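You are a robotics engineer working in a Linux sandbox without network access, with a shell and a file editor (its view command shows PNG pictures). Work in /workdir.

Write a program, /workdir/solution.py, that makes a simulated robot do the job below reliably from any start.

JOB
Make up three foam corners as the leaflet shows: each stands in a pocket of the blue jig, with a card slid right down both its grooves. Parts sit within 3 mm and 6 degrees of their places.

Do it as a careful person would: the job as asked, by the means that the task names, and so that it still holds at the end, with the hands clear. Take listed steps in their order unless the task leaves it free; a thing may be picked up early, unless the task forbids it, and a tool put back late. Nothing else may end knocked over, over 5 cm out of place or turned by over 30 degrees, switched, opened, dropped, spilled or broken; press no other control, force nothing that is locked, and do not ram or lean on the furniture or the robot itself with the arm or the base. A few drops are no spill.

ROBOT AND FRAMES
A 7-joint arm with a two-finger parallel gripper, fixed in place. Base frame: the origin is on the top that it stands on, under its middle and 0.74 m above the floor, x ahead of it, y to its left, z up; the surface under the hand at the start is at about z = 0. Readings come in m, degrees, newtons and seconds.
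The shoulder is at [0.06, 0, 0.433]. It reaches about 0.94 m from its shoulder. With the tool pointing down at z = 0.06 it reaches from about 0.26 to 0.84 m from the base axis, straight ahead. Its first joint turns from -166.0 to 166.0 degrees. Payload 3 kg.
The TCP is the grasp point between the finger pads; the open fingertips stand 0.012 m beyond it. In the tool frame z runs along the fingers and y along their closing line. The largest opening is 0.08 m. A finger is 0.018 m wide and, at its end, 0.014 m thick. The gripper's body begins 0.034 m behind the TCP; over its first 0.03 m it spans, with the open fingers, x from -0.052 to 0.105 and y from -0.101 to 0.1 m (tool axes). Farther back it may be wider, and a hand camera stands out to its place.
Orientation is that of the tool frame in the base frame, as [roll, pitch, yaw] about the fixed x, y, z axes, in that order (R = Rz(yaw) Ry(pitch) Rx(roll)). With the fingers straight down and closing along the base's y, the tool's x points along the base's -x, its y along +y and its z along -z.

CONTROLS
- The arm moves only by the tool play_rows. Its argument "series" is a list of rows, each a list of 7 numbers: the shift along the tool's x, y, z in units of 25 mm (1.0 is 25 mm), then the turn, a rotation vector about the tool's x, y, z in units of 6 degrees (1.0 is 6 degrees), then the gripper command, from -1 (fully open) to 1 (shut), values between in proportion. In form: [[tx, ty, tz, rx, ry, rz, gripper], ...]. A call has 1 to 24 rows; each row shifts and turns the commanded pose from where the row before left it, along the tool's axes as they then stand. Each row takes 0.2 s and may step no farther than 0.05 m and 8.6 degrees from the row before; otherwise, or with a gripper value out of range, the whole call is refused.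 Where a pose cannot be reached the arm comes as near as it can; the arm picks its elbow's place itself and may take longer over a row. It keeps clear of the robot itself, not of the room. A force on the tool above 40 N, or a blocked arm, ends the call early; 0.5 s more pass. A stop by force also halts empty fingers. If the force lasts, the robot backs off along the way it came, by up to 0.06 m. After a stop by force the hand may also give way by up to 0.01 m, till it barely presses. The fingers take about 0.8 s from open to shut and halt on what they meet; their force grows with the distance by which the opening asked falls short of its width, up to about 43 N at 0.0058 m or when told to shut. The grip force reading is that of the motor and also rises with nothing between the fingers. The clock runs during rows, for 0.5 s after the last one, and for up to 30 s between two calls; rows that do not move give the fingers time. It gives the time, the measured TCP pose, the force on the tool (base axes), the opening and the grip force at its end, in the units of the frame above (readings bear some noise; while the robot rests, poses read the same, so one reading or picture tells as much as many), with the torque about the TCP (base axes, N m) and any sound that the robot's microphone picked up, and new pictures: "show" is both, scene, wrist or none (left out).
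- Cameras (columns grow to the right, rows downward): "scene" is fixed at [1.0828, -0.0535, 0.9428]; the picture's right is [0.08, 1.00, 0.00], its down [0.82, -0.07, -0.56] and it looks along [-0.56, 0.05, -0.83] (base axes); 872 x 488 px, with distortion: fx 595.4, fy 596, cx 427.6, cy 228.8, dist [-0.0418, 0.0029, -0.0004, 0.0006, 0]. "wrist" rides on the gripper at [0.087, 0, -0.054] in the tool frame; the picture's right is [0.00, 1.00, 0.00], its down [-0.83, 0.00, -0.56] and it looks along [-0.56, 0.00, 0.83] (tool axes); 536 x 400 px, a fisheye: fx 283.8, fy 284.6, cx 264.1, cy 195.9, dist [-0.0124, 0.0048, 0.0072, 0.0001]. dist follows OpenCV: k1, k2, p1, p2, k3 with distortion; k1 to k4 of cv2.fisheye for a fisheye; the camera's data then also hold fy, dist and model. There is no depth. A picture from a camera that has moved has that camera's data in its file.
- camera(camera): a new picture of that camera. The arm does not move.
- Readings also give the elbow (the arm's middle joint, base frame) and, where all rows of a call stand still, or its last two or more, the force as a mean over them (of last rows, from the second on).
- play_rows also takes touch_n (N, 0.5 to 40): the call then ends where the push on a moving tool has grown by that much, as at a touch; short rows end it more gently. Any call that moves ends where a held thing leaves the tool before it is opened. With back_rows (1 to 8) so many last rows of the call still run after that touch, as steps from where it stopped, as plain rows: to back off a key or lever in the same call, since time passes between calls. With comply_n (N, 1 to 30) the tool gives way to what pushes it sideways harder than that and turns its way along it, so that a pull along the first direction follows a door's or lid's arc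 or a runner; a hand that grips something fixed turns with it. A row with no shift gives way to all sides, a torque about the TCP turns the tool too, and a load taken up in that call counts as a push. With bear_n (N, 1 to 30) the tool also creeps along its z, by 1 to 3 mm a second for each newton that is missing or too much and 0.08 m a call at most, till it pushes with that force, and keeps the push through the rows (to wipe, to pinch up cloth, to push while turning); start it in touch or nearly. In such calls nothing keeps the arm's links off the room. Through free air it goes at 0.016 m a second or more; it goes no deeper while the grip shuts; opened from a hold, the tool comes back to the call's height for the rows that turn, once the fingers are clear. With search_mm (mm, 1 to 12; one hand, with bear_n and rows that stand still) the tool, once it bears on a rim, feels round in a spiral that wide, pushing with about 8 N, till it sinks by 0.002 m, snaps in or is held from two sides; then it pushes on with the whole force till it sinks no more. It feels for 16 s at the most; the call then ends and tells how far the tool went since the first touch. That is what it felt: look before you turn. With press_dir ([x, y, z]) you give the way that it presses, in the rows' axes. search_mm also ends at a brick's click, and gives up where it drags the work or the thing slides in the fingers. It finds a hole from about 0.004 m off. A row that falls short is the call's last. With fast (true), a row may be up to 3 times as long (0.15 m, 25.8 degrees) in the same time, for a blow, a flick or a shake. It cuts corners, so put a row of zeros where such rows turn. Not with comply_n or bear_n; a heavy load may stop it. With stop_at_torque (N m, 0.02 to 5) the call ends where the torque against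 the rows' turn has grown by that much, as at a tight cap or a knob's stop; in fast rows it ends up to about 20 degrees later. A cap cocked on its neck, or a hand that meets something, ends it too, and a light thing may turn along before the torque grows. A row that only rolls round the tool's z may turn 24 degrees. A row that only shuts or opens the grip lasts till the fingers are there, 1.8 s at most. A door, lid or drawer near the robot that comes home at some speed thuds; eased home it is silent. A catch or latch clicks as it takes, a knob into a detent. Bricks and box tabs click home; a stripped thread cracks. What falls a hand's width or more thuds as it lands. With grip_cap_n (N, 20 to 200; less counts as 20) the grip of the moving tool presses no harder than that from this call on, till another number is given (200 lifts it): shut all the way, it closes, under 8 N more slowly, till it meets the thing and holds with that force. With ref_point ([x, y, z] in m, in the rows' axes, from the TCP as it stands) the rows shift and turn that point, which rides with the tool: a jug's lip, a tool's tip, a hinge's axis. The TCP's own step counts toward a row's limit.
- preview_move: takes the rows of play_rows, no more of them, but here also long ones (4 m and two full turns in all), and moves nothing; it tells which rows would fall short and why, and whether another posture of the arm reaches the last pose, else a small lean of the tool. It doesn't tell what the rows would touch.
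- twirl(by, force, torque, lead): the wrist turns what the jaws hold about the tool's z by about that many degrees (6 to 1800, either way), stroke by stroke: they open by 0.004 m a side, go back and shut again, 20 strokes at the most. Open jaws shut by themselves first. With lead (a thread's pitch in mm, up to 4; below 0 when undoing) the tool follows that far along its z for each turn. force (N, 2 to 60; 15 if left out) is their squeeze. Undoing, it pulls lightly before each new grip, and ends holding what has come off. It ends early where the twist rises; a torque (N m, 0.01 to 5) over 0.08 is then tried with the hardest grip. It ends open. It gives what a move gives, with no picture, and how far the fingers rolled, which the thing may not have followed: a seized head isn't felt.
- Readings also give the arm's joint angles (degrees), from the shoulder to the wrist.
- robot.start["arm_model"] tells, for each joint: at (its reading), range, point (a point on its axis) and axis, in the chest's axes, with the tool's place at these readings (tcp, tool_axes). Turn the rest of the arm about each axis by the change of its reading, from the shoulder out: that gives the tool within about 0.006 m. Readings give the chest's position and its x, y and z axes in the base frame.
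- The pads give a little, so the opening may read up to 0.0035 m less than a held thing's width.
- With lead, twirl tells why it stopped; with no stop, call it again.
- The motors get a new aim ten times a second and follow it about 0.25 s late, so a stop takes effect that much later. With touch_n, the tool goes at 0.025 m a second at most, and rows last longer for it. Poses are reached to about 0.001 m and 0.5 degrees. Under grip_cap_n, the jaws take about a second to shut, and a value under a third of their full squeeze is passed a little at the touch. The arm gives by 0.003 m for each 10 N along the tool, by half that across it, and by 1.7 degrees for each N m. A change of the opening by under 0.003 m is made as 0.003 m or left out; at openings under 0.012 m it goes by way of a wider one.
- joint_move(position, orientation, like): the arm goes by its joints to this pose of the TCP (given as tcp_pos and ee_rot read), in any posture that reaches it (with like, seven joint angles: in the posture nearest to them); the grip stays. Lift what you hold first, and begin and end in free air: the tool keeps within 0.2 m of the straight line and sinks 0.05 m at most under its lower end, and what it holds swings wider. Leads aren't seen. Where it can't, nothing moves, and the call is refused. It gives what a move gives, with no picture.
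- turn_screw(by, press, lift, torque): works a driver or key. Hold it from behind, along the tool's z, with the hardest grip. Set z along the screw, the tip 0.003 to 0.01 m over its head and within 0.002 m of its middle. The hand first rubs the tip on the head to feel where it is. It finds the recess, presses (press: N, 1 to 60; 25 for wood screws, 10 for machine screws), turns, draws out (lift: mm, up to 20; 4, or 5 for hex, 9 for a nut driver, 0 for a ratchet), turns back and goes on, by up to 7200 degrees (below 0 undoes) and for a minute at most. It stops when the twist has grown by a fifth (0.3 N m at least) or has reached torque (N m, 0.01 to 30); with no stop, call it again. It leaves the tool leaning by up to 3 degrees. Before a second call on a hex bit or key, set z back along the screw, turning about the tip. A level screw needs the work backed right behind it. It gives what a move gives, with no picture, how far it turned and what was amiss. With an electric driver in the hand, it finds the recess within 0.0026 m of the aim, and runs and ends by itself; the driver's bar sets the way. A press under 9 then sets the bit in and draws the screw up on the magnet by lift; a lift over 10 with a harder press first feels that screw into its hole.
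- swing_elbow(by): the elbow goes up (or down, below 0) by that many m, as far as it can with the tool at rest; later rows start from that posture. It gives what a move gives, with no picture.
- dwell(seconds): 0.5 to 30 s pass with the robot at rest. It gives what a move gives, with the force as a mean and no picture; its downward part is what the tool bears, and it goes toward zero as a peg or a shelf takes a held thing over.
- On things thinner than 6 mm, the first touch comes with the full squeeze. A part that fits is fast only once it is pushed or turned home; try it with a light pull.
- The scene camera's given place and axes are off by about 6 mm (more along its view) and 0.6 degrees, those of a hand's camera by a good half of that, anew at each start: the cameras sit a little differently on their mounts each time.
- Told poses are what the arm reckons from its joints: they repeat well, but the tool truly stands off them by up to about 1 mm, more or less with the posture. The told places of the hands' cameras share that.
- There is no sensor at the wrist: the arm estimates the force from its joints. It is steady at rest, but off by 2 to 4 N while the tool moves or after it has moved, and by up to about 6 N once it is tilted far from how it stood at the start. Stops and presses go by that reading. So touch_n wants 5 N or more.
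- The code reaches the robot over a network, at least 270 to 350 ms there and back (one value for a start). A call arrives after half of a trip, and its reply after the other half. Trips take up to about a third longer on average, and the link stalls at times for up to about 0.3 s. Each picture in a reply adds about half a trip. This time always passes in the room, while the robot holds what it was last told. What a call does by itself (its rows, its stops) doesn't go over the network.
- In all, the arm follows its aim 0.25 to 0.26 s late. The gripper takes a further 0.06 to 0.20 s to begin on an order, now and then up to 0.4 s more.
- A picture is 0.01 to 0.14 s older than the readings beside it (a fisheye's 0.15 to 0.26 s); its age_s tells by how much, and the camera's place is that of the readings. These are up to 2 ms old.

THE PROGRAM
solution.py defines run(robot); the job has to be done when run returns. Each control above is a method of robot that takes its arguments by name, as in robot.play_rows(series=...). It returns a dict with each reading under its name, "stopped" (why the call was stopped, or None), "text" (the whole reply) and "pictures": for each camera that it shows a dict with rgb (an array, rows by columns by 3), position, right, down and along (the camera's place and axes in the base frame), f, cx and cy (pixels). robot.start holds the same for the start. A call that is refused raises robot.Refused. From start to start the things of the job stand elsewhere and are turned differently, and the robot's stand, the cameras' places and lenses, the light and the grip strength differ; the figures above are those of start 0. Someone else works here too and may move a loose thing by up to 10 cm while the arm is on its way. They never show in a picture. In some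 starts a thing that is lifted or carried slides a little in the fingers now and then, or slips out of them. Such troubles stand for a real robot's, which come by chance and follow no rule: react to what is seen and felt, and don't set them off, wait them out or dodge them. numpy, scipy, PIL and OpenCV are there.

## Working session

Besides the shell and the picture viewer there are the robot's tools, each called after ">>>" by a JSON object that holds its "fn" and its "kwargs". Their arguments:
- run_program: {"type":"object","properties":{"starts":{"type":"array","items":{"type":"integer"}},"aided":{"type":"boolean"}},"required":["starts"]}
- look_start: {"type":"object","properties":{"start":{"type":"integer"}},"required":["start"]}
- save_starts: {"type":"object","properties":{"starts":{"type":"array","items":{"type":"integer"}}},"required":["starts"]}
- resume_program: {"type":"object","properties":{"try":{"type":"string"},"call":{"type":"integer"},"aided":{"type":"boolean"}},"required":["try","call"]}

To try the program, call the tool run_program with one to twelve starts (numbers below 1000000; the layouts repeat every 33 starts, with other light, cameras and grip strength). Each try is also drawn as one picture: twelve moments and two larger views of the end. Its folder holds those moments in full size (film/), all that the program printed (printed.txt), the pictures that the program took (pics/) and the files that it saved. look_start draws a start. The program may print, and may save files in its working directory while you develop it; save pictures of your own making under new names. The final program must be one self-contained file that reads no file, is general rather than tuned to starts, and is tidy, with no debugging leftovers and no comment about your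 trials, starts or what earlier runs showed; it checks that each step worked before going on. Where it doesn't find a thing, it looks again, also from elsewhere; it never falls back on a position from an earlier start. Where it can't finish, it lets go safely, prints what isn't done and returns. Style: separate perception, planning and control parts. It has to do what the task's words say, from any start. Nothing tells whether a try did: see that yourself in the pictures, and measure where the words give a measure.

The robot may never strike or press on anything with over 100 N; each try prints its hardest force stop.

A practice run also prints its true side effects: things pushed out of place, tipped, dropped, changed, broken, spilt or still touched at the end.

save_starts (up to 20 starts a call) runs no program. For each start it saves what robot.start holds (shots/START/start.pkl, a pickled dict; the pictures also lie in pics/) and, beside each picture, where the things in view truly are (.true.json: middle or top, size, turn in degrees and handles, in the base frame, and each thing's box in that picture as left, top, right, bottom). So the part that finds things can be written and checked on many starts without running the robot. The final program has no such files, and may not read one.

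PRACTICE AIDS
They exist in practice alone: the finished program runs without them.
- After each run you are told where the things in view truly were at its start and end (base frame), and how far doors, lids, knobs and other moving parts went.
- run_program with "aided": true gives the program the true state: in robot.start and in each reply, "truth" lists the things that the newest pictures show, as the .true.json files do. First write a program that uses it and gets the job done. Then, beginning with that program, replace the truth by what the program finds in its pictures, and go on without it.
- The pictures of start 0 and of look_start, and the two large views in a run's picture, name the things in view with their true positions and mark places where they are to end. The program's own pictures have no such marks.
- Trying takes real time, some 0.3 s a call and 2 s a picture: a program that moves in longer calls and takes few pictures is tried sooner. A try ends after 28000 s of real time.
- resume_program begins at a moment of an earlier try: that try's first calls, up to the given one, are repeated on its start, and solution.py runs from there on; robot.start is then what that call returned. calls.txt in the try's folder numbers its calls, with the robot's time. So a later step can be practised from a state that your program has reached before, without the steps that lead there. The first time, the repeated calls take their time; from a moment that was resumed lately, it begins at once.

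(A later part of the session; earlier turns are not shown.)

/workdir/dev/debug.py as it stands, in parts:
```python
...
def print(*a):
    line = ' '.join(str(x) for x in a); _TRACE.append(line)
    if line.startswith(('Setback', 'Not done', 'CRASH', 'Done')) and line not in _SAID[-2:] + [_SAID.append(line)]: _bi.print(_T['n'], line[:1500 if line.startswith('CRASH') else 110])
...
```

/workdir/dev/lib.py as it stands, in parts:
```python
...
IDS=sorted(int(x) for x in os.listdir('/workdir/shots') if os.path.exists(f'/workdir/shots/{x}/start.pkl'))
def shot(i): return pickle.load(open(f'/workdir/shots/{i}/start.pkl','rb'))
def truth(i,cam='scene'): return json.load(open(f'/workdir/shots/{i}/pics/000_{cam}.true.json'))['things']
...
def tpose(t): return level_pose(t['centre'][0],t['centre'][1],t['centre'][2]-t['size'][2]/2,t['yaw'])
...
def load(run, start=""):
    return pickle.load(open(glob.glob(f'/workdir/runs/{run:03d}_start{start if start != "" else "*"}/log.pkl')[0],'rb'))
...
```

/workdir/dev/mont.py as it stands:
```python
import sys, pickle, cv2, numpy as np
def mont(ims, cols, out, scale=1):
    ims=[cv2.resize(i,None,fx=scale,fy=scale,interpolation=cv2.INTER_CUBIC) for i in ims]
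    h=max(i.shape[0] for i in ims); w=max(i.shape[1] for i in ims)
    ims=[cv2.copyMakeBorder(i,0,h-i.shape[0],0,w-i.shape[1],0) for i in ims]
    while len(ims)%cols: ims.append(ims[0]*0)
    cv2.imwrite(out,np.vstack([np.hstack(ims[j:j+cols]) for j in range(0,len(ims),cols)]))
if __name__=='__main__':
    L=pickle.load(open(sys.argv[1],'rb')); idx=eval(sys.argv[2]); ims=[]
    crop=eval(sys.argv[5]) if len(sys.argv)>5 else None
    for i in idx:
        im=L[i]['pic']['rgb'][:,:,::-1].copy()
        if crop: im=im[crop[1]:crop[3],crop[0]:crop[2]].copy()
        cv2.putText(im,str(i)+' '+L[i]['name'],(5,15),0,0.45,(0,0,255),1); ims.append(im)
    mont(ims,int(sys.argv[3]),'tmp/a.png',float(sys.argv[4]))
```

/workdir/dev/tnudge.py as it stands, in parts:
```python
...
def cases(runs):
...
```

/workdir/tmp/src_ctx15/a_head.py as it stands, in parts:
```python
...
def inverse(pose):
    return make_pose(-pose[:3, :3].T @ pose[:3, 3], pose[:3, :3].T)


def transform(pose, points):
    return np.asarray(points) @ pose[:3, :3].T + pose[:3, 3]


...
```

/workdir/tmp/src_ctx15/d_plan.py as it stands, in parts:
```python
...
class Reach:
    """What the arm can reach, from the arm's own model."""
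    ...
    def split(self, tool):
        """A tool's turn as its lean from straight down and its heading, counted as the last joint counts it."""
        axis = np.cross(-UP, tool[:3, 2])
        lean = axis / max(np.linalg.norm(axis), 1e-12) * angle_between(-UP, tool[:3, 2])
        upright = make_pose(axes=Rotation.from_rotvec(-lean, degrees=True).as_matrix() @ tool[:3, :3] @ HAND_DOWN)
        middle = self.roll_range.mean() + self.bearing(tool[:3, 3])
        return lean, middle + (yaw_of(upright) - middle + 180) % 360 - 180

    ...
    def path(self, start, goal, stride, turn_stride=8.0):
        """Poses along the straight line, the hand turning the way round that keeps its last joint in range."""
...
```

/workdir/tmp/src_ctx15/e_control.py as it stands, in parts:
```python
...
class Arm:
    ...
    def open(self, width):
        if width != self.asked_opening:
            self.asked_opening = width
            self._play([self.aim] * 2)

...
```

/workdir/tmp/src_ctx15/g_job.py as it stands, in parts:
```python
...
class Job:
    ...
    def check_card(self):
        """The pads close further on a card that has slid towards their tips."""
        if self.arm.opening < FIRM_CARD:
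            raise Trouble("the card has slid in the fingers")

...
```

```bash
cd /workdir && cat src/d_plan.py
```

```text
# ======================================================================================
# Planning
# ======================================================================================

# ---- The arm's reach and its ways ----------------------------------------------------

HAND_DOWN = np.diag([-1.0, 1.0, -1.0])
TRAVEL_HEIGHT, CARRY_HEIGHT, SWING_HEIGHT, SEARCH_HEIGHT, OVER_LEAFLET = 0.19, 0.225, 0.26, 0.32, 0.36
INNER_RADIUS, CARD_RADIUS = 0.36, 0.33  # how near to the robot's axis the hand travels, and takes a card
LEAST_SPARE, MOST_LEAN, WIDEST_BEARING = 3 * MM, 56, 105
FOAM_OPENING, CARD_OPENING, RAIL_OPENING = 46 * MM, 22 * MM, 30 * MM


class Reach:
    """What the arm can reach, from the arm's own model."""

    def __init__(self, start):
        model = start["arm_model"]
        points, along = np.array(model["point"]), np.array(model["tool_axes"])[2]
        self.shoulder = np.array(start["chest position"]) + points[0] @ np.array(start["chest axes"])
        self.upper_arm, self.forearm = np.linalg.norm([points[3] - points[0], points[4] - points[3]], axis=1)
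        self.stretch = self.upper_arm + self.forearm
        self.least_bend = model["range"][5][0] + angle_between(points[4] - points[3], model["axis"][4])
        hand = np.array(model["tcp"]) - points[4]
        self.hand_length = abs(hand @ along)
        self.wrist_offset = np.sqrt(hand @ hand - self.hand_length ** 2)
        self.roll_range = -np.array(model["range"][6])[::-1]

    def spare(self, tool):
        """How much farther the arm could stretch at this pose of the tool."""
        back = self.shoulder - (tool[:3, 3] - self.hand_length * tool[:3, 2])
        height = back @ tool[:3, 2]
        return self.stretch - np.hypot(height, np.linalg.norm(back - height * tool[:3, 2]) - self.wrist_offset)

    def radius(self, pose):
        return np.linalg.norm((pose[:3, 3] - self.shoulder)[:2])

    def wrist_radius(self, tools):
        wrists = tools[..., :2, 3] - self.hand_length * tools[..., :2, 2]
        return np.linalg.norm(wrists - self.shoulder[:2], axis=-1)

    def bearing(self, position):
        return np.degrees(np.arctan2(position[1] - self.shoulder[1], position[0] - self.shoulder[0]))

    def outward(self, pose):
        return unit((pose[:3, 3] - self.shoulder) * [1, 1, 0])

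    def at_radius(self, tool, radius):
        return shifted(tool, self.outward(tool) * (radius - self.radius(tool)))

    def kept_out(self, tool, radius=INNER_RADIUS):
        """The pose, moved away from the robot's body if it lies inside the radius."""
        return self.at_radius(tool, max(radius, self.radius(tool)))

    def within(self, tool):
        """The pose, drawn in towards the robot as far as the arm needs to reach it."""
        while self.spare(tool) < LEAST_SPARE and self.radius(tool) > INNER_RADIUS:
            tool = self.at_radius(tool, self.radius(tool) - 3 * MM)
        return tool

    def split(self, tool):
        """A tool's turn as its lean from straight down and its heading, counted as the last joint counts it."""
        axis = np.cross(-UP, tool[:3, 2])
        lean = axis / max(np.linalg.norm(axis), 1e-12) * angle_between(-UP, tool[:3, 2])
        upright = make_pose(axes=Rotation.from_rotvec(-lean, degrees=True).as_matrix() @ tool[:3, :3] @ HAND_DOWN)
        middle = self.roll_range.mean() + self.bearing(tool[:3, 3])
        return lean, middle + (yaw_of(upright) - middle + 180) % 360 - 180

    def roll_spare(self, tool):
        """About how many degrees the last joint stands from its nearer stop."""
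        roll = self.split(tool)[1] - self.bearing(tool[:3, 3])
        return min(roll - self.roll_range[0], self.roll_range[1] - roll)

    def bend_spare(self, tool):
        """About how many degrees farther the hand could lean outwards at its wrist, with the elbow up."""
        outward = self.outward(tool)
        lean = np.arcsin(tool[:3, 2] @ outward)
        wrist = (tool[:3, 3] - self.shoulder - self.hand_length * tool[:3, 2]
                 - self.wrist_offset * (np.cos(lean) * outward + np.sin(lean) * UP))
        span = np.linalg.norm(wrist)
        corner = np.arccos(min(1, (span ** 2 + self.forearm ** 2 - self.upper_arm ** 2) / (2 * span * self.forearm)))
        return angle_between(wrist, -UP) - np.degrees(corner + lean) - self.least_bend

    def allows(self, poses, stretch=LEAST_SPARE, roll=15):
        """Whether the arm can take all these poses of the tool with so much to spare."""
        return all(self.spare(tool) > stretch and self.roll_spare(tool) > roll and self.bend_spare(tool) > roll / 3
                   for tool in poses)

    def upright_place(self, tool):
        """The pose, moved to where the upper arm stands nearly upright, so that its roll hardly swings the hand."""
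        return shifted(self.at_radius(at_height(tool, 0.4), 0.6), self.hand_length * (tool[:3, 2] + UP))

    def plain_posture(self, tool):
        """Rough joint angles for a pose, with the elbow straight up."""
        bearing = self.bearing(tool[:3, 3])
        return np.array([bearing, 10, 0, 110, 0, 60, bearing - self.split(tool)[1]])

    def path(self, start, goal, stride, turn_stride=8.0):
        """Poses along the straight line, the hand turning the way round that keeps its last joint in range."""
        (lean0, yaw0), (lean1, yaw1) = self.split(start), self.split(goal)
        if apart(start, goal)[1] < 20:
            yaw1 = yaw0 + (yaw1 - yaw0 + 180) % 360 - 180
        swing = np.hypot(np.linalg.norm(lean1 - lean0), yaw1 - yaw0) * 1.1
        count = int(max(1, np.ceil(apart(start, goal)[0] / stride), np.ceil(swing / turn_stride)))
        least = min(self.radius(start), self.radius(goal), INNER_RADIUS) - MM

        def pose_at(part):
            lean = Rotation.from_rotvec(lean0 + part * (lean1 - lean0), degrees=True).as_matrix()
            axes = lean @ turn(UP, yaw0 + part * (yaw1 - yaw0)) @ HAND_DOWN
            return self.kept_out(make_pose(start[:3, 3] + part * (goal[:3, 3] - start[:3, 3]), axes), least)

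        for count in range(count, 10 * count):
            poses = [pose_at(part) for part in np.arange(1, count + 1) / count]
            if max(np.linalg.norm((a - b)[:3, 3]) for a, b in zip(poses, [start] + poses)) < 1.15 * stride:
                break
        return poses


def viewpoint(reach, mount, target, heading, height, slope=60):
    """A pose of the tool at a height from which the hand's camera looks down a slope at a point, along a heading."""
    natural = np.degrees(np.arcsin(mount[2, 2]))
    outward = heading + (reach.bearing(target) - heading + 180) % 360 - 180
    options = itertools.product(np.linspace(heading, outward, 7), range(slope, 14, -7), (0, 20, -20, 40, -40))
    for way, tilt, pan in sorted(options, key=lambda o: abs(o[0] - heading) - 2 * o[1] + abs(o[2]) / 3):
        upright = turn(UP, way + pan) @ HAND_DOWN
        axes = turn(upright[:, 1], tilt - natural) @ upright
        sight, tool = turn(UP, -pan) @ axes @ mount[:3, 2], make_pose(target - axes @ mount[:3, 3], axes)
        tool = reach.kept_out(shifted(tool, sight * (height - tool[2, 3]) / sight[2]))
        if reach.allows([tool], 0.015) and abs(reach.bearing(tool[:3, 3])) < WIDEST_BEARING:
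            return tool
    raise Trouble("that place is too far away to look at")


def plan_crossing(reach, start, goal, height, obstacles):
    """Where the hand rises to and comes down from between two poses: at a height, or higher to clear obstacles."""
    for level in (height, OVER_LEAFLET):
        ends = [reach.within(reach.kept_out(at_height(pose, max(level, pose[2, 3])))) for pose in (start, goal)]
        if all(gap(whole_hand(pose, FOAM_OPENING), obstacles) > 0 for pose in reach.path(*ends, 0.05, 20)):
            break
    return ends


def hand_has_room(poses, opening, things, edge, margin=2 * MM):
    """Whether the hand keeps clear of the things and of the table, which ends at its edge, at all these poses."""
    rims = np.reshape([transform(pose, CARD.edge_points) for solid, pose in things if solid is CARD], (-1, 3))
    for tool in poses:
        hand = whole_hand(tool, opening)
        points = points_of(hand)
        beyond, above = transform(inverse(edge.pose), points)[:, 1:].T
        if (np.maximum(beyond, above).min() < margin or gap_from(points, things + ROBOT_BODY) < margin
                or gap_from(rims, hand) < margin):
            return False
    return True


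# ---- Corners -------------------------------------------------------------------------

LEVEL, STANDING, TUMBLED = 3, 8, 35  # grades of tilt


class Grasp:
    """A pinch on a corner's wall, or on its end with the lip. With a skew the corner swings square to the pads.

    It knows the tool's pose in the corner's frame, and the corner's in the tool's frame once it is held.
    """

    def __init__(self, wall, side, along, depth, pitch, skew=0):
        self.wall, self.skew, self.width = wall, skew, WALL if along < LIP_BEGINS else WALL_AND_LIP
        way = WALL_WAYS[wall]
        point = APEX_FOOT + along * way + self.width / 2 * WALL_WAYS[1 - wall] + (FOAM_HEIGHT - depth) * UP
        closing = np.cross(-UP, side * way)
        axes = turn(closing, side * pitch) @ np.c_[side * way, closing, -UP]
        self.tool = make_pose(point, turn(way, skew) @ axes)
        self.held = inverse(make_pose(point, axes))
        self.cost = abs(pitch) + 2.5 * abs(skew) + 0.4 * abs(along - 56 * MM) / MM + 3 * (side < 0)
        self.upright = abs(pitch) <= 10


# Grasps for a corner that stands, for one that has tumbled, and for one that stands almost out of reach.
TOP_GRASPS = sorted((Grasp(wall, side, along * MM, 11 * MM, pitch, skew)
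                     for wall, side, along in itertools.product((0, 1), (1, -1), (49, 56, 63))
                     for pitch in range(-45, 46, 5) for skew in range(-40, 41, 5)), key=lambda grasp: grasp.cost)
END_GRASPS = [Grasp(wall, side, 83 * MM, depth, -pitch) for pitch in (45, 36, 54, 90, 70, 110, 135, 126, 144)
              for wall, side, depth in itertools.product((0, 1), (-1, 1), (20 * MM, 50 * MM))]
NIPS = [Grasp(wall, side, along * MM, depth * MM, -pitch, skew)
        for along, depth in ((83, 12), (90, 8), (93, 6), (96, 4)) for skew in (0, 10, -10, 20, -20)
        for wall, side, pitch in itertools.product((0, 1), (1, -1), (35, 45, 54))]
RESTS = [np.eye(4), *(make_pose(45 * MM * UP, turn(np.cross(way, UP), 90)) @ make_pose(-FOAM.middle)
                      for way in WALL_WAYS)]


def grasp_fits(reach, grasp, foam, things):
    """Whether the arm reaches a grasp, and the hand has room on its way in and after the pinch."""
    tool = foam @ grasp.tool
    if lean_of(tool) > MOST_LEAN or not reach.allows([tool], 0, 20):
        return False
    way_in = [backed_off(tool, d) for d in (0, 0.012, 0.024)]
    return (all(clearance(whole_hand(pose, FOAM_OPENING), [(FOAM, foam)]) > 2 * MM for pose in way_in)
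            and clearance(whole_hand(foam @ inverse(grasp.held), grasp.width + 3 * MM), [(FOAM, foam)]) > 1 * MM
            and all(clearance(whole_hand(pose, FOAM_OPENING), things) > 4 * MM for pose in way_in[::2]))


def can_seat(reach, tool, things):
    """Whether the tool can take this pose to stand a corner in the jig."""
    return lean_of(tool) < 27.5 and reach.allows([tool], 0.015) and gap(whole_hand(tool, FOAM_OPENING), things) > 2 * MM


def plan_grasp(reach, foam, seat, things):
    """The best grasp of a corner's top, if possible one that also serves to seat it; None if there is none."""
    best = None
    for grasp in TOP_GRASPS:
        if best and grasp.cost >= best[0]:
            break
        tool, placing = foam @ grasp.tool, seat @ inverse(grasp.held)
        if reach.spare(tool) < LEAST_SPARE:
            continue
        direct = grasp.upright and reach.allows([placing], 0.02, 20)
        strain = np.interp(reach.spare(tool), (0, 0.01, 0.02), (25, 5, 0))
        cost = grasp.cost + strain + 0.2 * max(0, 70 - reach.roll_spare(tool))
        cramp = 0.2 * max(0, 70 - reach.roll_spare(placing)) + 0.5 * max(0, 0.34 - reach.radius(placing)) / MM
        cost += min(cramp, 29) if direct else 30
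        if (not best or cost < best[0]) and grasp_fits(reach, grasp, foam, things):
            best = cost, grasp


def plan_tug(reach, foam, nip, things):
    """The shift that draws a corner nearer to the robot and leaves it and the hand the most room."""
    def room(shift):
        parts = [(FOAM, foam), *whole_hand(foam @ nip.tool, FOAM_OPENING)]
        return min(gap(placed(make_pose(shift), parts), tall(things)), 0.01)

    return max((-length * turn(UP, yaw) @ reach.outward(foam)
                for length in (0.06, 0.04) for yaw in (0, 25, -25, 45, -45)), key=room)


def resting_places(reach, foam, held, landmarks, edge, things):
    """Free places within easy reach, near the landmarks, where a held corner can be put down to be taken anew.

    It is stood upright if the hand can lean that far, and else laid on a wall, crosswise to the arm.
    """
    stance = next((stance for stance in RESTS if lean_of(stance @ inverse(held)) < MOST_LEAN), RESTS[-1])
    bounds, middle = [pose[:3, 3] for pose in landmarks], transform(foam, FOAM.middle)
    options = []
    for x, y in middle[:2] + np.array(list(itertools.product(np.arange(-0.4, 0.41, 0.025), repeat=2))):
        spot = level_pose(x, y, 6 * MM)
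        outside = max(0, -depth_within(bounds, spot[:3, 3]))
        if outside < 0.1 and 0.42 < reach.radius(spot) < 0.76 and edge.inside(spot) > 0.07:
            options += [(np.hypot(*(middle[:2] - (x, y))) + 2 * outside + abs(swing) * MM, spot, swing)
                        for swing in range(-180, 180, 30)]
    for _, spot, swing in sorted(options, key=lambda option: option[0]):
        place = spot @ level_pose(0, 0, 0, yaw_of(foam @ inverse(stance)) + swing) @ stance
        tool = place @ inverse(held)
        if (reach.allows([tool], 0.02, 20) and abs(place[:3, 2] @ reach.outward(place)) < 0.6
                and gap([(FOAM, place)], things) > 25 * MM
                and clearance(whole_hand(tool, FOAM_OPENING), things) > 6 * MM):
            yield place


def plan_low_route(reach, start, goal, held, things):
    """Poses of the tool that carry a corner round the tall things; they end short of the goal where that can't be.

    The corner keeps to the stretch of table between the jig and the corners, where nothing else stands.
    """
    load = [(FOAM, start @ held), (FOAM, goal @ held)]
    bounds = np.vstack([transform(pose, solid.corners) for solid, pose in things + load if solid in (FOAM, JIG)])
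    points = transform(inverse(start), points_of([load[0], *whole_hand(start, WALL)])[::5])

    def room(poses):
        return min(gap_from(transform(pose, points), tall(things)) for pose in poses)

    def free(first, last):
        poses = reach.path(first, last, 15 * MM)
        return (all(depth_within(bounds, transform(pose @ held, FOAM.middle)) > 0.02 for pose in poses)
                and all(reach.spare(pose) > 0 for pose in poses) and all(room([pose]) > least for pose in poses))

    def exits(end):
        shifts = [turn(UP, yaw)[:, 0] * length for length in (0.06, 0.12) for yaw in range(0, 360, 30)]
        return [pose for pose in (shifted(end, shift) for shift in [0.0, *shifts]) if free(end, pose)]

    least = min(12 * MM, room([start, goal]) - MM)
    outs, ins = exits(start), exits(goal)
    routes = sorted(itertools.product(outs, ins),
                    key=lambda route: sum(apart(*leg)[0] for leg in zip((start, *route), (*route, goal))))
    for route in routes[:60]:
        if free(*route):
            return [*route, goal]
    return [min(outs + [start], key=lambda pose: apart(pose, goal)[0])]


# ---- Cards and their stand -----------------------------------------------------------

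CARD_GRIP_DEPTHS = 8 * MM, 5 * MM, 2 * MM
RAIL_GRIP = 22 * MM


def away_from_robot(reach, stand):
    """The level direction across the stand's slots that leads away from the robot."""
    across = stand[:3, 1] * [1, 1, 0]
    return across * np.sign(across @ (stand[:3, 3] - reach.shoulder))


def plan_card_order(reach, stand, slots, jig, strays):
    """Slots in the order to use them: those clear of stray things first, the outer line first, the jig's side first."""
    def rank(slot):
        card = stand @ SLOTS[slot]
        parts = [(CARD, card), *hand_parts(card @ inverse(card_in_hand(CARD_GRIP_DEPTHS[0])), CARD_OPENING)]
        return gap(parts, strays) < MM, -round(SLOTS[slot][:3, 3] @ away, 3), apart(card, jig)[0]

    away = stand[:3, :3].T @ away_from_robot(reach, stand)
    return sorted(slots, key=rank)


def plan_stand_shift(reach, stand, slots, edge, things, stray_cards):
    """How to draw the stand away from the robot's body so that the hand gets at the cards in these slots.

    It stops before it meets a thing, comes near the table's edge or could sweep a stray card over that.
    """
    def innermost(shift):
        return min(reach.radius(shifted(stand, shift * away) @ SLOTS[slot]) for slot in slots)

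    def is_safe(shift):
        moved = shifted(stand, shift * away)
        swept = [footing(card) for card in stray_cards
                 if gap_from(transform(card, CARD.edge_points) * [1, 1, 0] + MM * UP, [(STAND, moved)]) < MM]
        return (edge.inside(moved) > 0.065 and gap([(STAND, moved)], things) > 4 * MM
                and all(edge.inside(shifted(card, shift * away)) > 0.01 for card in swept))

    shift, away = 0.0, away_from_robot(reach, stand)
    if innermost(shift) < CARD_RADIUS - 0.015:
        while innermost(shift) < CARD_RADIUS and is_safe(shift + 5 * MM):
            shift += 5 * MM
    return shift * away


def roomier_places(reach, stand, jig, edge, things):
    """Free places for the stand, farther from the jig and the robot's body; the roomiest first."""
    def room(place):
        return min(reach.radius(place), 0.42) + apart(place, jig)[0]

    places = [shifted(stand, length * turn(UP, yaw) @ edge.pose[:3, 0])
              for length in (0.06, 0.1, 0.14) for yaw in range(0, 360, 15)]
    margin = min(0.1, edge.margin(stand) - 2 * MM)
    return sorted((place for place in places if edge.margin(place) > margin and room(place) > room(stand) + 0.02
                   and abs(reach.bearing(place[:3, 3])) < WIDEST_BEARING - 8
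                   and gap([(STAND, place)], things + ROBOT_BODY) > 5 * MM), key=room, reverse=True)


def plan_stand_return(reach, stand, home):
    """Where to slide the stand on its way home: from far to the side, first to the line on which it was drawn out."""
    away = away_from_robot(reach, home)
    drawn_out = shifted(home, away * ((stand - home)[:3, 3] @ away))
    return drawn_out if min(apart(drawn_out, home)[0], apart(drawn_out, stand)[0]) > 0.05 else home


def plan_rail_grasp(reach, stand, goal, things, strays):
    """The pose of the tool that pinches a slot's rails and has room to slide the stand; None if there is none."""
    options = []
    for slot, flip in itertools.product(SLOTS, (0, 180)):
        grip = at_height(slot, RAIL_GRIP) @ make_pose(axes=turn(UP, flip) @ HAND_DOWN)
        way = [stand @ step_pose(part * step_between(stand, goal)) @ grip for part in np.linspace(0, 1, 5)]
        room = min(gap(whole_hand(pose, RAIL_OPENING), things + ROBOT_BODY) for pose in way)
        roll = min(map(reach.roll_spare, way))
        if room > 5 * MM and roll > 15 and gap(whole_hand(way[0], RAIL_OPENING), strays) > 3 * MM:
            options.append((3 * min(room, 0.015) + reach.radius(way[-1]) + 1e-4 * roll, way[0]))
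    return max(options, key=lambda option: option[0])[1] if options else None


def card_in_hand(depth, slant=0):
    """A card in the tool's frame, its x towards the camera, pinched so far below its top, or aslant at a corner."""
    axes = turn([0, 1, 0], -slant) @ np.diag([1.0, -1.0, -1.0])
    return inverse(make_pose((-17 * MM * min(slant / 45, 1), 0, CARD_HEIGHT - depth), axes))


def plan_card_grasp(reach, card, things):
    """The pose of the tool that pinches a card's top, and the card in the tool's frame."""
    options = []
    for flip, depth in itertools.product((0, 180), CARD_GRIP_DEPTHS):
        held = card_in_hand(depth)
        tool = card @ level_pose(0, 0, 0, flip) @ inverse(held)
        room = min(gap(whole_hand(tool, CARD_OPENING), things), 3 * MM)
        options.append((20 * room / MM + depth / MM + 0.2 * min(reach.roll_spare(tool), 90), tool, held))
    return max(options, key=lambda option: option[0])[1:]
```

View /workdir/tmp/a.png

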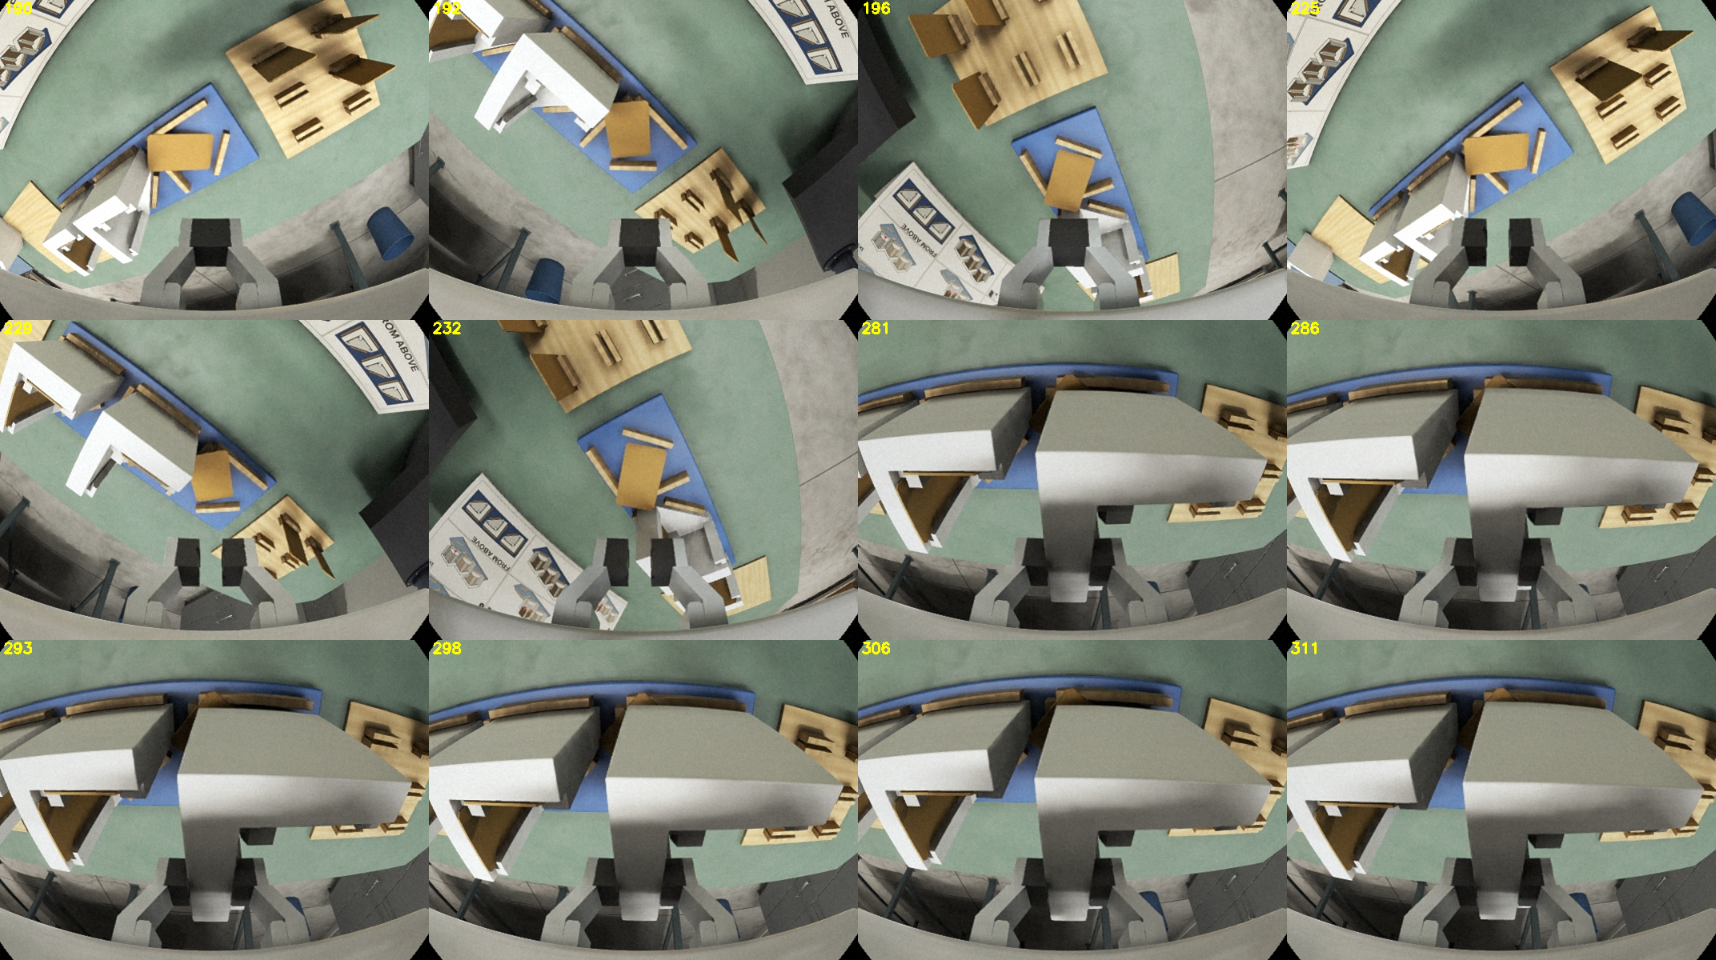

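```bash
cd /workdir && for d in runs/0[3-6]*; do if [ -f $d/printed.txt ] && ! grep -q injected $d/printed.txt; then if grep -q -E "DROP|left the tool|slid" $d/printed.txt; then echo "== $(basename $d): $(grep -E "DROP|left the tool|slid|Done card v|Not done" $d/printed.txt | cut -c1-70 | head -4 | tr '\n' ';' | sed 's/Setback//g; s/stopped in row/row/g; s/: the held thing left the tool[^;]*;[^;]*//g; s/the card has slid in the fingers/slid/g')"; fi; fi; done | cut -c1-210
```

```text
== 030_start18: 34 Done failed again row 9;
== 033_start18: 43 Done row 5;
== 034_start18: 54  DROP card [ 682. -163.   80.];54 : row 2;
== 034_start25: 96  DROP card [654. 197.  82.];96 : row 2;
== 037_start27: 125  DROP card [521. 383. 212.];125 : row 1;267  DROP foam [504. 244. 138.];267 : row 20;
== 039_start23: 277 : slid.;289  DROP card [158. 345. 210.];289 : row 22;1334 Not done: the corner in pocket 3 isn't made up.;
== 039_start24: 48  DROP card [166. 417. 143.];48 : row 4;
== 039_start27: 47  DROP card [332. 356. 225.];47 : row 14;296 Not done: the corner in pocket 3 isn't made up.;
== 039_start29: 153 : slid.;
== 055_start103: 98  DROP foam [628. 323. 148.];98 : row 7;
== 055_start105: 126  DROP card [165. 338. 148.];126 : row 4;178 Done card v3/47 0.79 [166. 364.  25.] t89 n1 [];196 Done card v3/50 0.87 [233. 338.   5.] t87 n5 [];
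== 055_start109: 141  DROP card [249. 380. 225.];141 : row 17;154 Done card v3/37 0.91 [268. 317.   1.] t90 n2 [];171 Done card v3/40 0.89 [324. 343.   1.] t90 n0 [];
== 055_start112: 106  DROP foam [ 540. -281.  225.];106 : row 6;412 Done card v4/96 0.67 [ 365. -243.   26.] t91 n90 [];416 Done card v5/97 0.64 [ 365. -243.   26.] t90 n90 [];
== 058_start114: : row 3;
== 058_start119: : row 3;
== 058_start122: : row 19;
== 059_start121: 30  DROP foam [642. 325. 169.];30 : row 5;68  DROP card [217. 393. 104.];68 : row 3;
== 063_start125: : slid.;: row 16;Not done: the corner in pocket 3 isn't made up.;
== 063_start126: : slid.;: slid.;: row 6;
== 063_start128: : row 8;: row 9;
== 063_start129: : row 19;: slid.;
== 063_start131: : row 5;
== 063_start132: : slid.;
== 063_start134: : row 3;: row 24;
```

```bash
cd /workdir && cat > tmp/t.py <<'EOF'
exec(open('/workdir/dev/lib.py').read())
for i in IDS[:34]:
    T = truth(i); g = lambda n: [t for t in T if t['name'] == n]
    if not g('corner jig') or not g('card stand'): continue
    j = tpose(g('corner jig')[0]); s = shot(i); R = Reach(s)
    loc = lambda t: (transform(inverse(j), t['centre'])[:2] * 1e3).round().astype(int).tolist()
    print(i, 'stand', loc(g('card stand')[0]), 'leaflet', [loc(t) for t in g('corner leaflet')], 'board', [loc(t) for t in g('corner board')], 'robot', (transform(inverse(j), R.shoulder)[:2] * 1e3).round())
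EOF
python3 tmp/t.py
```

```text
0 stand [-157, 196] leaflet [[-219, -231]] board [[203, -263]] robot [-402.  114.]
1 stand [-171, -263] leaflet [] board [] robot [  56. -440.]
2 stand [-9, 297] leaflet [[-322, -26]] board [] robot [-293.  377.]
7 stand [291, 1] leaflet [] board [] robot [405. 337.]
8 stand [6, -243] leaflet [[353, 18]] board [] robot [ 301. -389.]
9 stand [13, 262] leaflet [[-331, 2]] board [[-4, -354]] robot [-321.  339.]
10 stand [-121, -316] leaflet [[263, -140]] board [[138, 242]] robot [ 175. -476.]
11 stand [-94, 261] leaflet [[-303, -177]] board [] robot [-462.  263.]
13 stand [290, 0] leaflet [] board [] robot [373. 194.]
14 stand [220, 211] leaflet [[-227, 275]] board [] robot [ 53. 511.]
15 stand [-116, -218] leaflet [] board [] robot [ 108. -495.]
16 stand [36, 315] leaflet [] board [] robot [-276.  487.]
17 stand [290, 0] leaflet [] board [] robot [405. 337.]
18 stand [-176, -258] leaflet [] board [] robot [ -77. -444.]
20 stand [210, 175] leaflet [] board [] robot [135. 475.]
21 stand [89, -286] leaflet [[329, 124]] board [[-35, 290]] robot [ 432. -286.]
22 stand [-90, 244] leaflet [[-300, -178]] board [[93, -332]] robot [-444.  280.]
24 stand [-269, 80] leaflet [[-8, -271]] board [] robot [-392. -241.]
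25 stand [-88, 265] leaflet [[-311, -94]] board [[93, -328]] robot [-396.  291.]
26 stand [290, -3] leaflet [[-3, 320]] board [] robot [355. 337.]
28 stand [290, 0] leaflet [] board [] robot [405. 337.]
30 stand [297, 8] leaflet [[-64, 311]] board [[-318, -10]] robot [305. 337.]
31 stand [43, -252] leaflet [] board [] robot [ 333. -302.]
32 stand [-91, 248] leaflet [] board [] robot [-414.  153.]
36 stand [-112, -256] leaflet [[308, -115]] board [[167, 265]] robot [ 130. -521.]
```

```bash
cd /workdir && python3 -c "import mujoco" 2>&1 | tail -1; python3 -c "import pybullet" 2>&1 | tail -1; ls runs/*/log.pkl | wc -l; du -sh runs; df -h /workdir | tail -1; cat > dev/cases.py <<'EOF'
exec(open('/workdir/dev/lib.py').read())
out = pickle.load(open('/workdir/tmp/cases.pkl', 'rb')) if os.path.exists('/workdir/tmp/cases.pkl') else {}
for f in sorted(glob.glob('/workdir/runs/*/log.pkl')):
    name = f.split('/')[-2]; run, st = int(name[:3]), int(name.split('start')[1])
    if (run, st) in out or run < 38: continue
    L = pickle.load(open(f, 'rb'))
    out[run, st] = [(i, e['plan']) for i, e in enumerate(L) if 'plan' in e]
pickle.dump(out, open('/workdir/tmp/cases.pkl', 'wb'))
print({k: len(v) for k, v in out.items() if v})
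EOF
time python3 dev/cases.py
```

```text
ModuleNotFoundError: No module named 'pybullet'
151
14G	runs
/dev/vda        252G   16G   67G  19% /
{(48, 14): 13, (48, 20): 51, (48, 26): 35, (48, 8): 30, (52, 14): 49, (52, 20): 36, (52, 26): 50, (52, 8): 9, (53, 14): 10, (53, 20): 6, (53, 26): 9, (54, 1): 15, (54, 12): 8, (54, 18): 2, (54, 22): 10, (54, 5): 5, (54, 9): 4, (55, 105): 12, (55, 109): 15, (56, 18): 10, (56, 20): 10, (56, 8): 13, (56, 9): 11, (57, 1): 7, (57, 10): 11, (57, 12): 12, (57, 14): 3, (57, 22): 19}
real	0m6.961s
user	0m1.780s
sys	0m2.723s
```

```bash
cd /workdir && python3 -c "import mujoco; print(mujoco.__version__)"; nproc; free -g | head -2; sed -n 1,60p src/c_stray.py; grep -n "class Edge" -A48 src/c_find.py
```

```text
3.10.0
2
               total        used        free      shared  buff/cache   available
Mem:               3           0           0           0           3           3

# ---- Parts that have fallen, and the leaflet -----------------------------------------

CARD_FACE = np.array(list(itertools.product(np.linspace(-22, 22, 7), [0], np.linspace(-37.5, 37.5, 11)))) * MM
FOAM_FRAME = 0.96 * (FOAM.edge_points - FOAM.middle)[np.abs(FOAM.edge_points[:, :2]).max(axis=1) > 44 * MM][::5]

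# The ways in which a corner can come to rest, and the turns after which it looks much as before.
FOAM_STANCES = [np.eye(3), turn(APEX, 180), *(turn(np.cross(way, UP), 90) for way in (APEX, *WALL_WAYS))]
FOAM_LOOKALIKES = [*(turn_about(FOAM.middle, way, 180) for way in (APEX, *WALL_WAYS)),
                   *(turn_about(FOAM.middle, UP, angle) for angle in (90, -90)),
                   *(turn_about(APEX_FOOT, unit(UP + WALL_WAYS.sum(axis=0)), angle) for angle in (120, -120))]


def stray_evidence(view, solid, things):
    """A map: 1 where a card's or corner's colour shows that no known one explains, 0 where one could hide, else -1.

    The floor is as pale as foam, so it tells nothing of a corner.
    """
    def covered(parts):
        cover = np.zeros(view.image.shape[:2], np.uint8)
        for part, pose in parts:
            pixels = view.project(transform(pose, part.edge_points))
            cv2.fillConvexPoly(cover, cv2.convexHull(np.round(pixels).astype(np.int32)), 1)
        return cv2.dilate(cover, np.ones((5, 5), np.uint8)) > 0

    colour = view.colour("kraft" if solid is CARD else "pale")
    colour = cv2.morphologyEx(colour, cv2.MORPH_OPEN, np.ones((5, 5), np.uint8))
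    hiding = view.hand + tall(things)
    hidden, alike = covered(hiding), covered([thing for thing in hiding if (thing[0] is CARD) == (solid is CARD)])
    evidence = np.where(hidden, colour, 2 * colour - 1) * ~alike
    if solid is FOAM and len(outline := table_outline(view)):
        evidence *= cv2.fillPoly(np.zeros(evidence.shape, np.uint8), [np.int32(view.project(outline))], 1)
    return cv2.GaussianBlur(np.float32(evidence), (0, 0), 1.5)


def stray_hints(views, maps, area, size, count=3):
    """Places within an area where the views agree on evidence of a thing of some size, the likeliest first."""
    cell = 6 * MM
    grid = np.stack(np.meshgrid(*(np.arange(*span, cell) for span in [*area.T, (MM, 0.14)]), indexing="ij"), axis=-1)
    votes = 0
    for view, evidence in zip(views, maps):
        vote = evidence_at(view, evidence, grid.reshape(len(grid), -1, 3))
        votes = votes + np.minimum(vote, 3 * vote).reshape(grid.shape[:3])
    mass, hints = gaussian_filter(np.maximum(votes - len(views) / 3, 0), size / 4 / cell, mode="constant"), []
    mass *= np.exp(-(np.linalg.norm(grid[..., :2] - area.mean(axis=0), axis=-1) / 0.2) ** 2)
    while len(hints) < count and mass.max() > 0.01:
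        hints.append(grid[np.unravel_index(mass.argmax(), mass.shape)])
        mass[np.linalg.norm((grid - hints[-1])[..., :2], axis=-1) < size] = 0
    return hints


def breed(merits, mean, scatter, spread, tribes):
    """Rows of figures that have the most merit, bred from random ones round a mean; the best first."""
    chance, brood = np.random.default_rng(0), 40
    rows = mean + scatter * chance.uniform(-1, 1, (4000, len(mean)))
    best = np.argsort(-merits(rows))[:3 * tribes:3]
    for scale in np.geomspace(1, 0.04, 22):
        changes = chance.normal(0, scale, (tribes, brood, len(mean))) * spread
        changes[:, 0] = 0
        rows = (rows[best, None] + changes).reshape(-1, len(mean))
146:class Edge:
147-    """A straight stretch of the table's edge: a pose on it whose y points off the table, and its span along x.
148-
149-    The outline goes round all of the table that has been seen with it.
150-    """
151-
152-    def __init__(self, points, guess, outline):
153-        self.points, self.outline = in_line(points, guess, 5 * MM), hull_of(outline)
154-        along, across, _ = transform(inverse(guess), self.points).T
155-        slope, offset = siegelslopes(across, along)
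156-        self.pose = guess @ level_pose(0, offset, 0, np.degrees(np.arctan(slope)))
157-        self.span = along.min(), along.max()
158-
159-    def along(self, pose):
160-        return transform(inverse(self.pose), pose[:3, 3])[0]
161-
162-    def inside(self, pose):
163-        """How far a place lies within the edge."""
164-        return (self.pose[:3, 3] - pose[..., :3, 3]) @ self.pose[:3, 1]
165-
166-    def margin(self, pose):
167-        """How far a place lies within all the table's edges, as far as they are known."""
168-        return min(self.inside(pose), depth_within(self.outline, pose[:3, 3]))
169-
170-    def extended(self, views, place, others):
171-        """The edge as far as it also shows in some views of a place."""
172-        start = self.pose @ make_pose((self.along(place), -0.1, 0))
173-        return Edge(np.vstack([self.points, *(rim_points(view, start, others) for view in views)]), self.pose,
174-                    np.vstack([self.outline, *(table_outline(view)[:, :2] for view in views)]))
175-
176-
177-def table_edge(view, start, others):
178-    """The table's edge that runs about along the x of a pose on the table; None if it doesn't show."""
179-    points = rim_points(view, start, others)
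180-    guesses = [level_pose(*point, yaw_of(start) + yaw) for point in points for yaw in range(-24, 25)]
181-    guess = max(guesses, key=lambda pose: len(in_line(points, pose, 2 * MM)), default=start)
182-    outline = np.vstack([table_outline(view), *(solid.corners for solid, _ in ROBOT_BODY)])
183-    return Edge(points, guess, outline) if len(in_line(points, guess, 2 * MM)) >= 12 else None
184-
185-
186-# ---- Parts in the hand and in the jig ------------------------------------------------
187-
188-# A held card's near low, near top and far top corner, as the hand's camera sees it.
189-CARD_TIP, CARD_SHOULDER, CARD_HEEL = np.array([[25.5, 0, 3.5], [25.5, 0, 82], [-24.5, 0, 82]]) * MM
190-
191-
192-def fit_held_corner(view, foam):
193-    """A held corner's pose, wherever it has slid or swung between the pads; None if it doesn't show."""
194-    stages = [(doubts(slide / 2, slide / 2, max(swing, skew) / 4, 2 + skew / 6),
```

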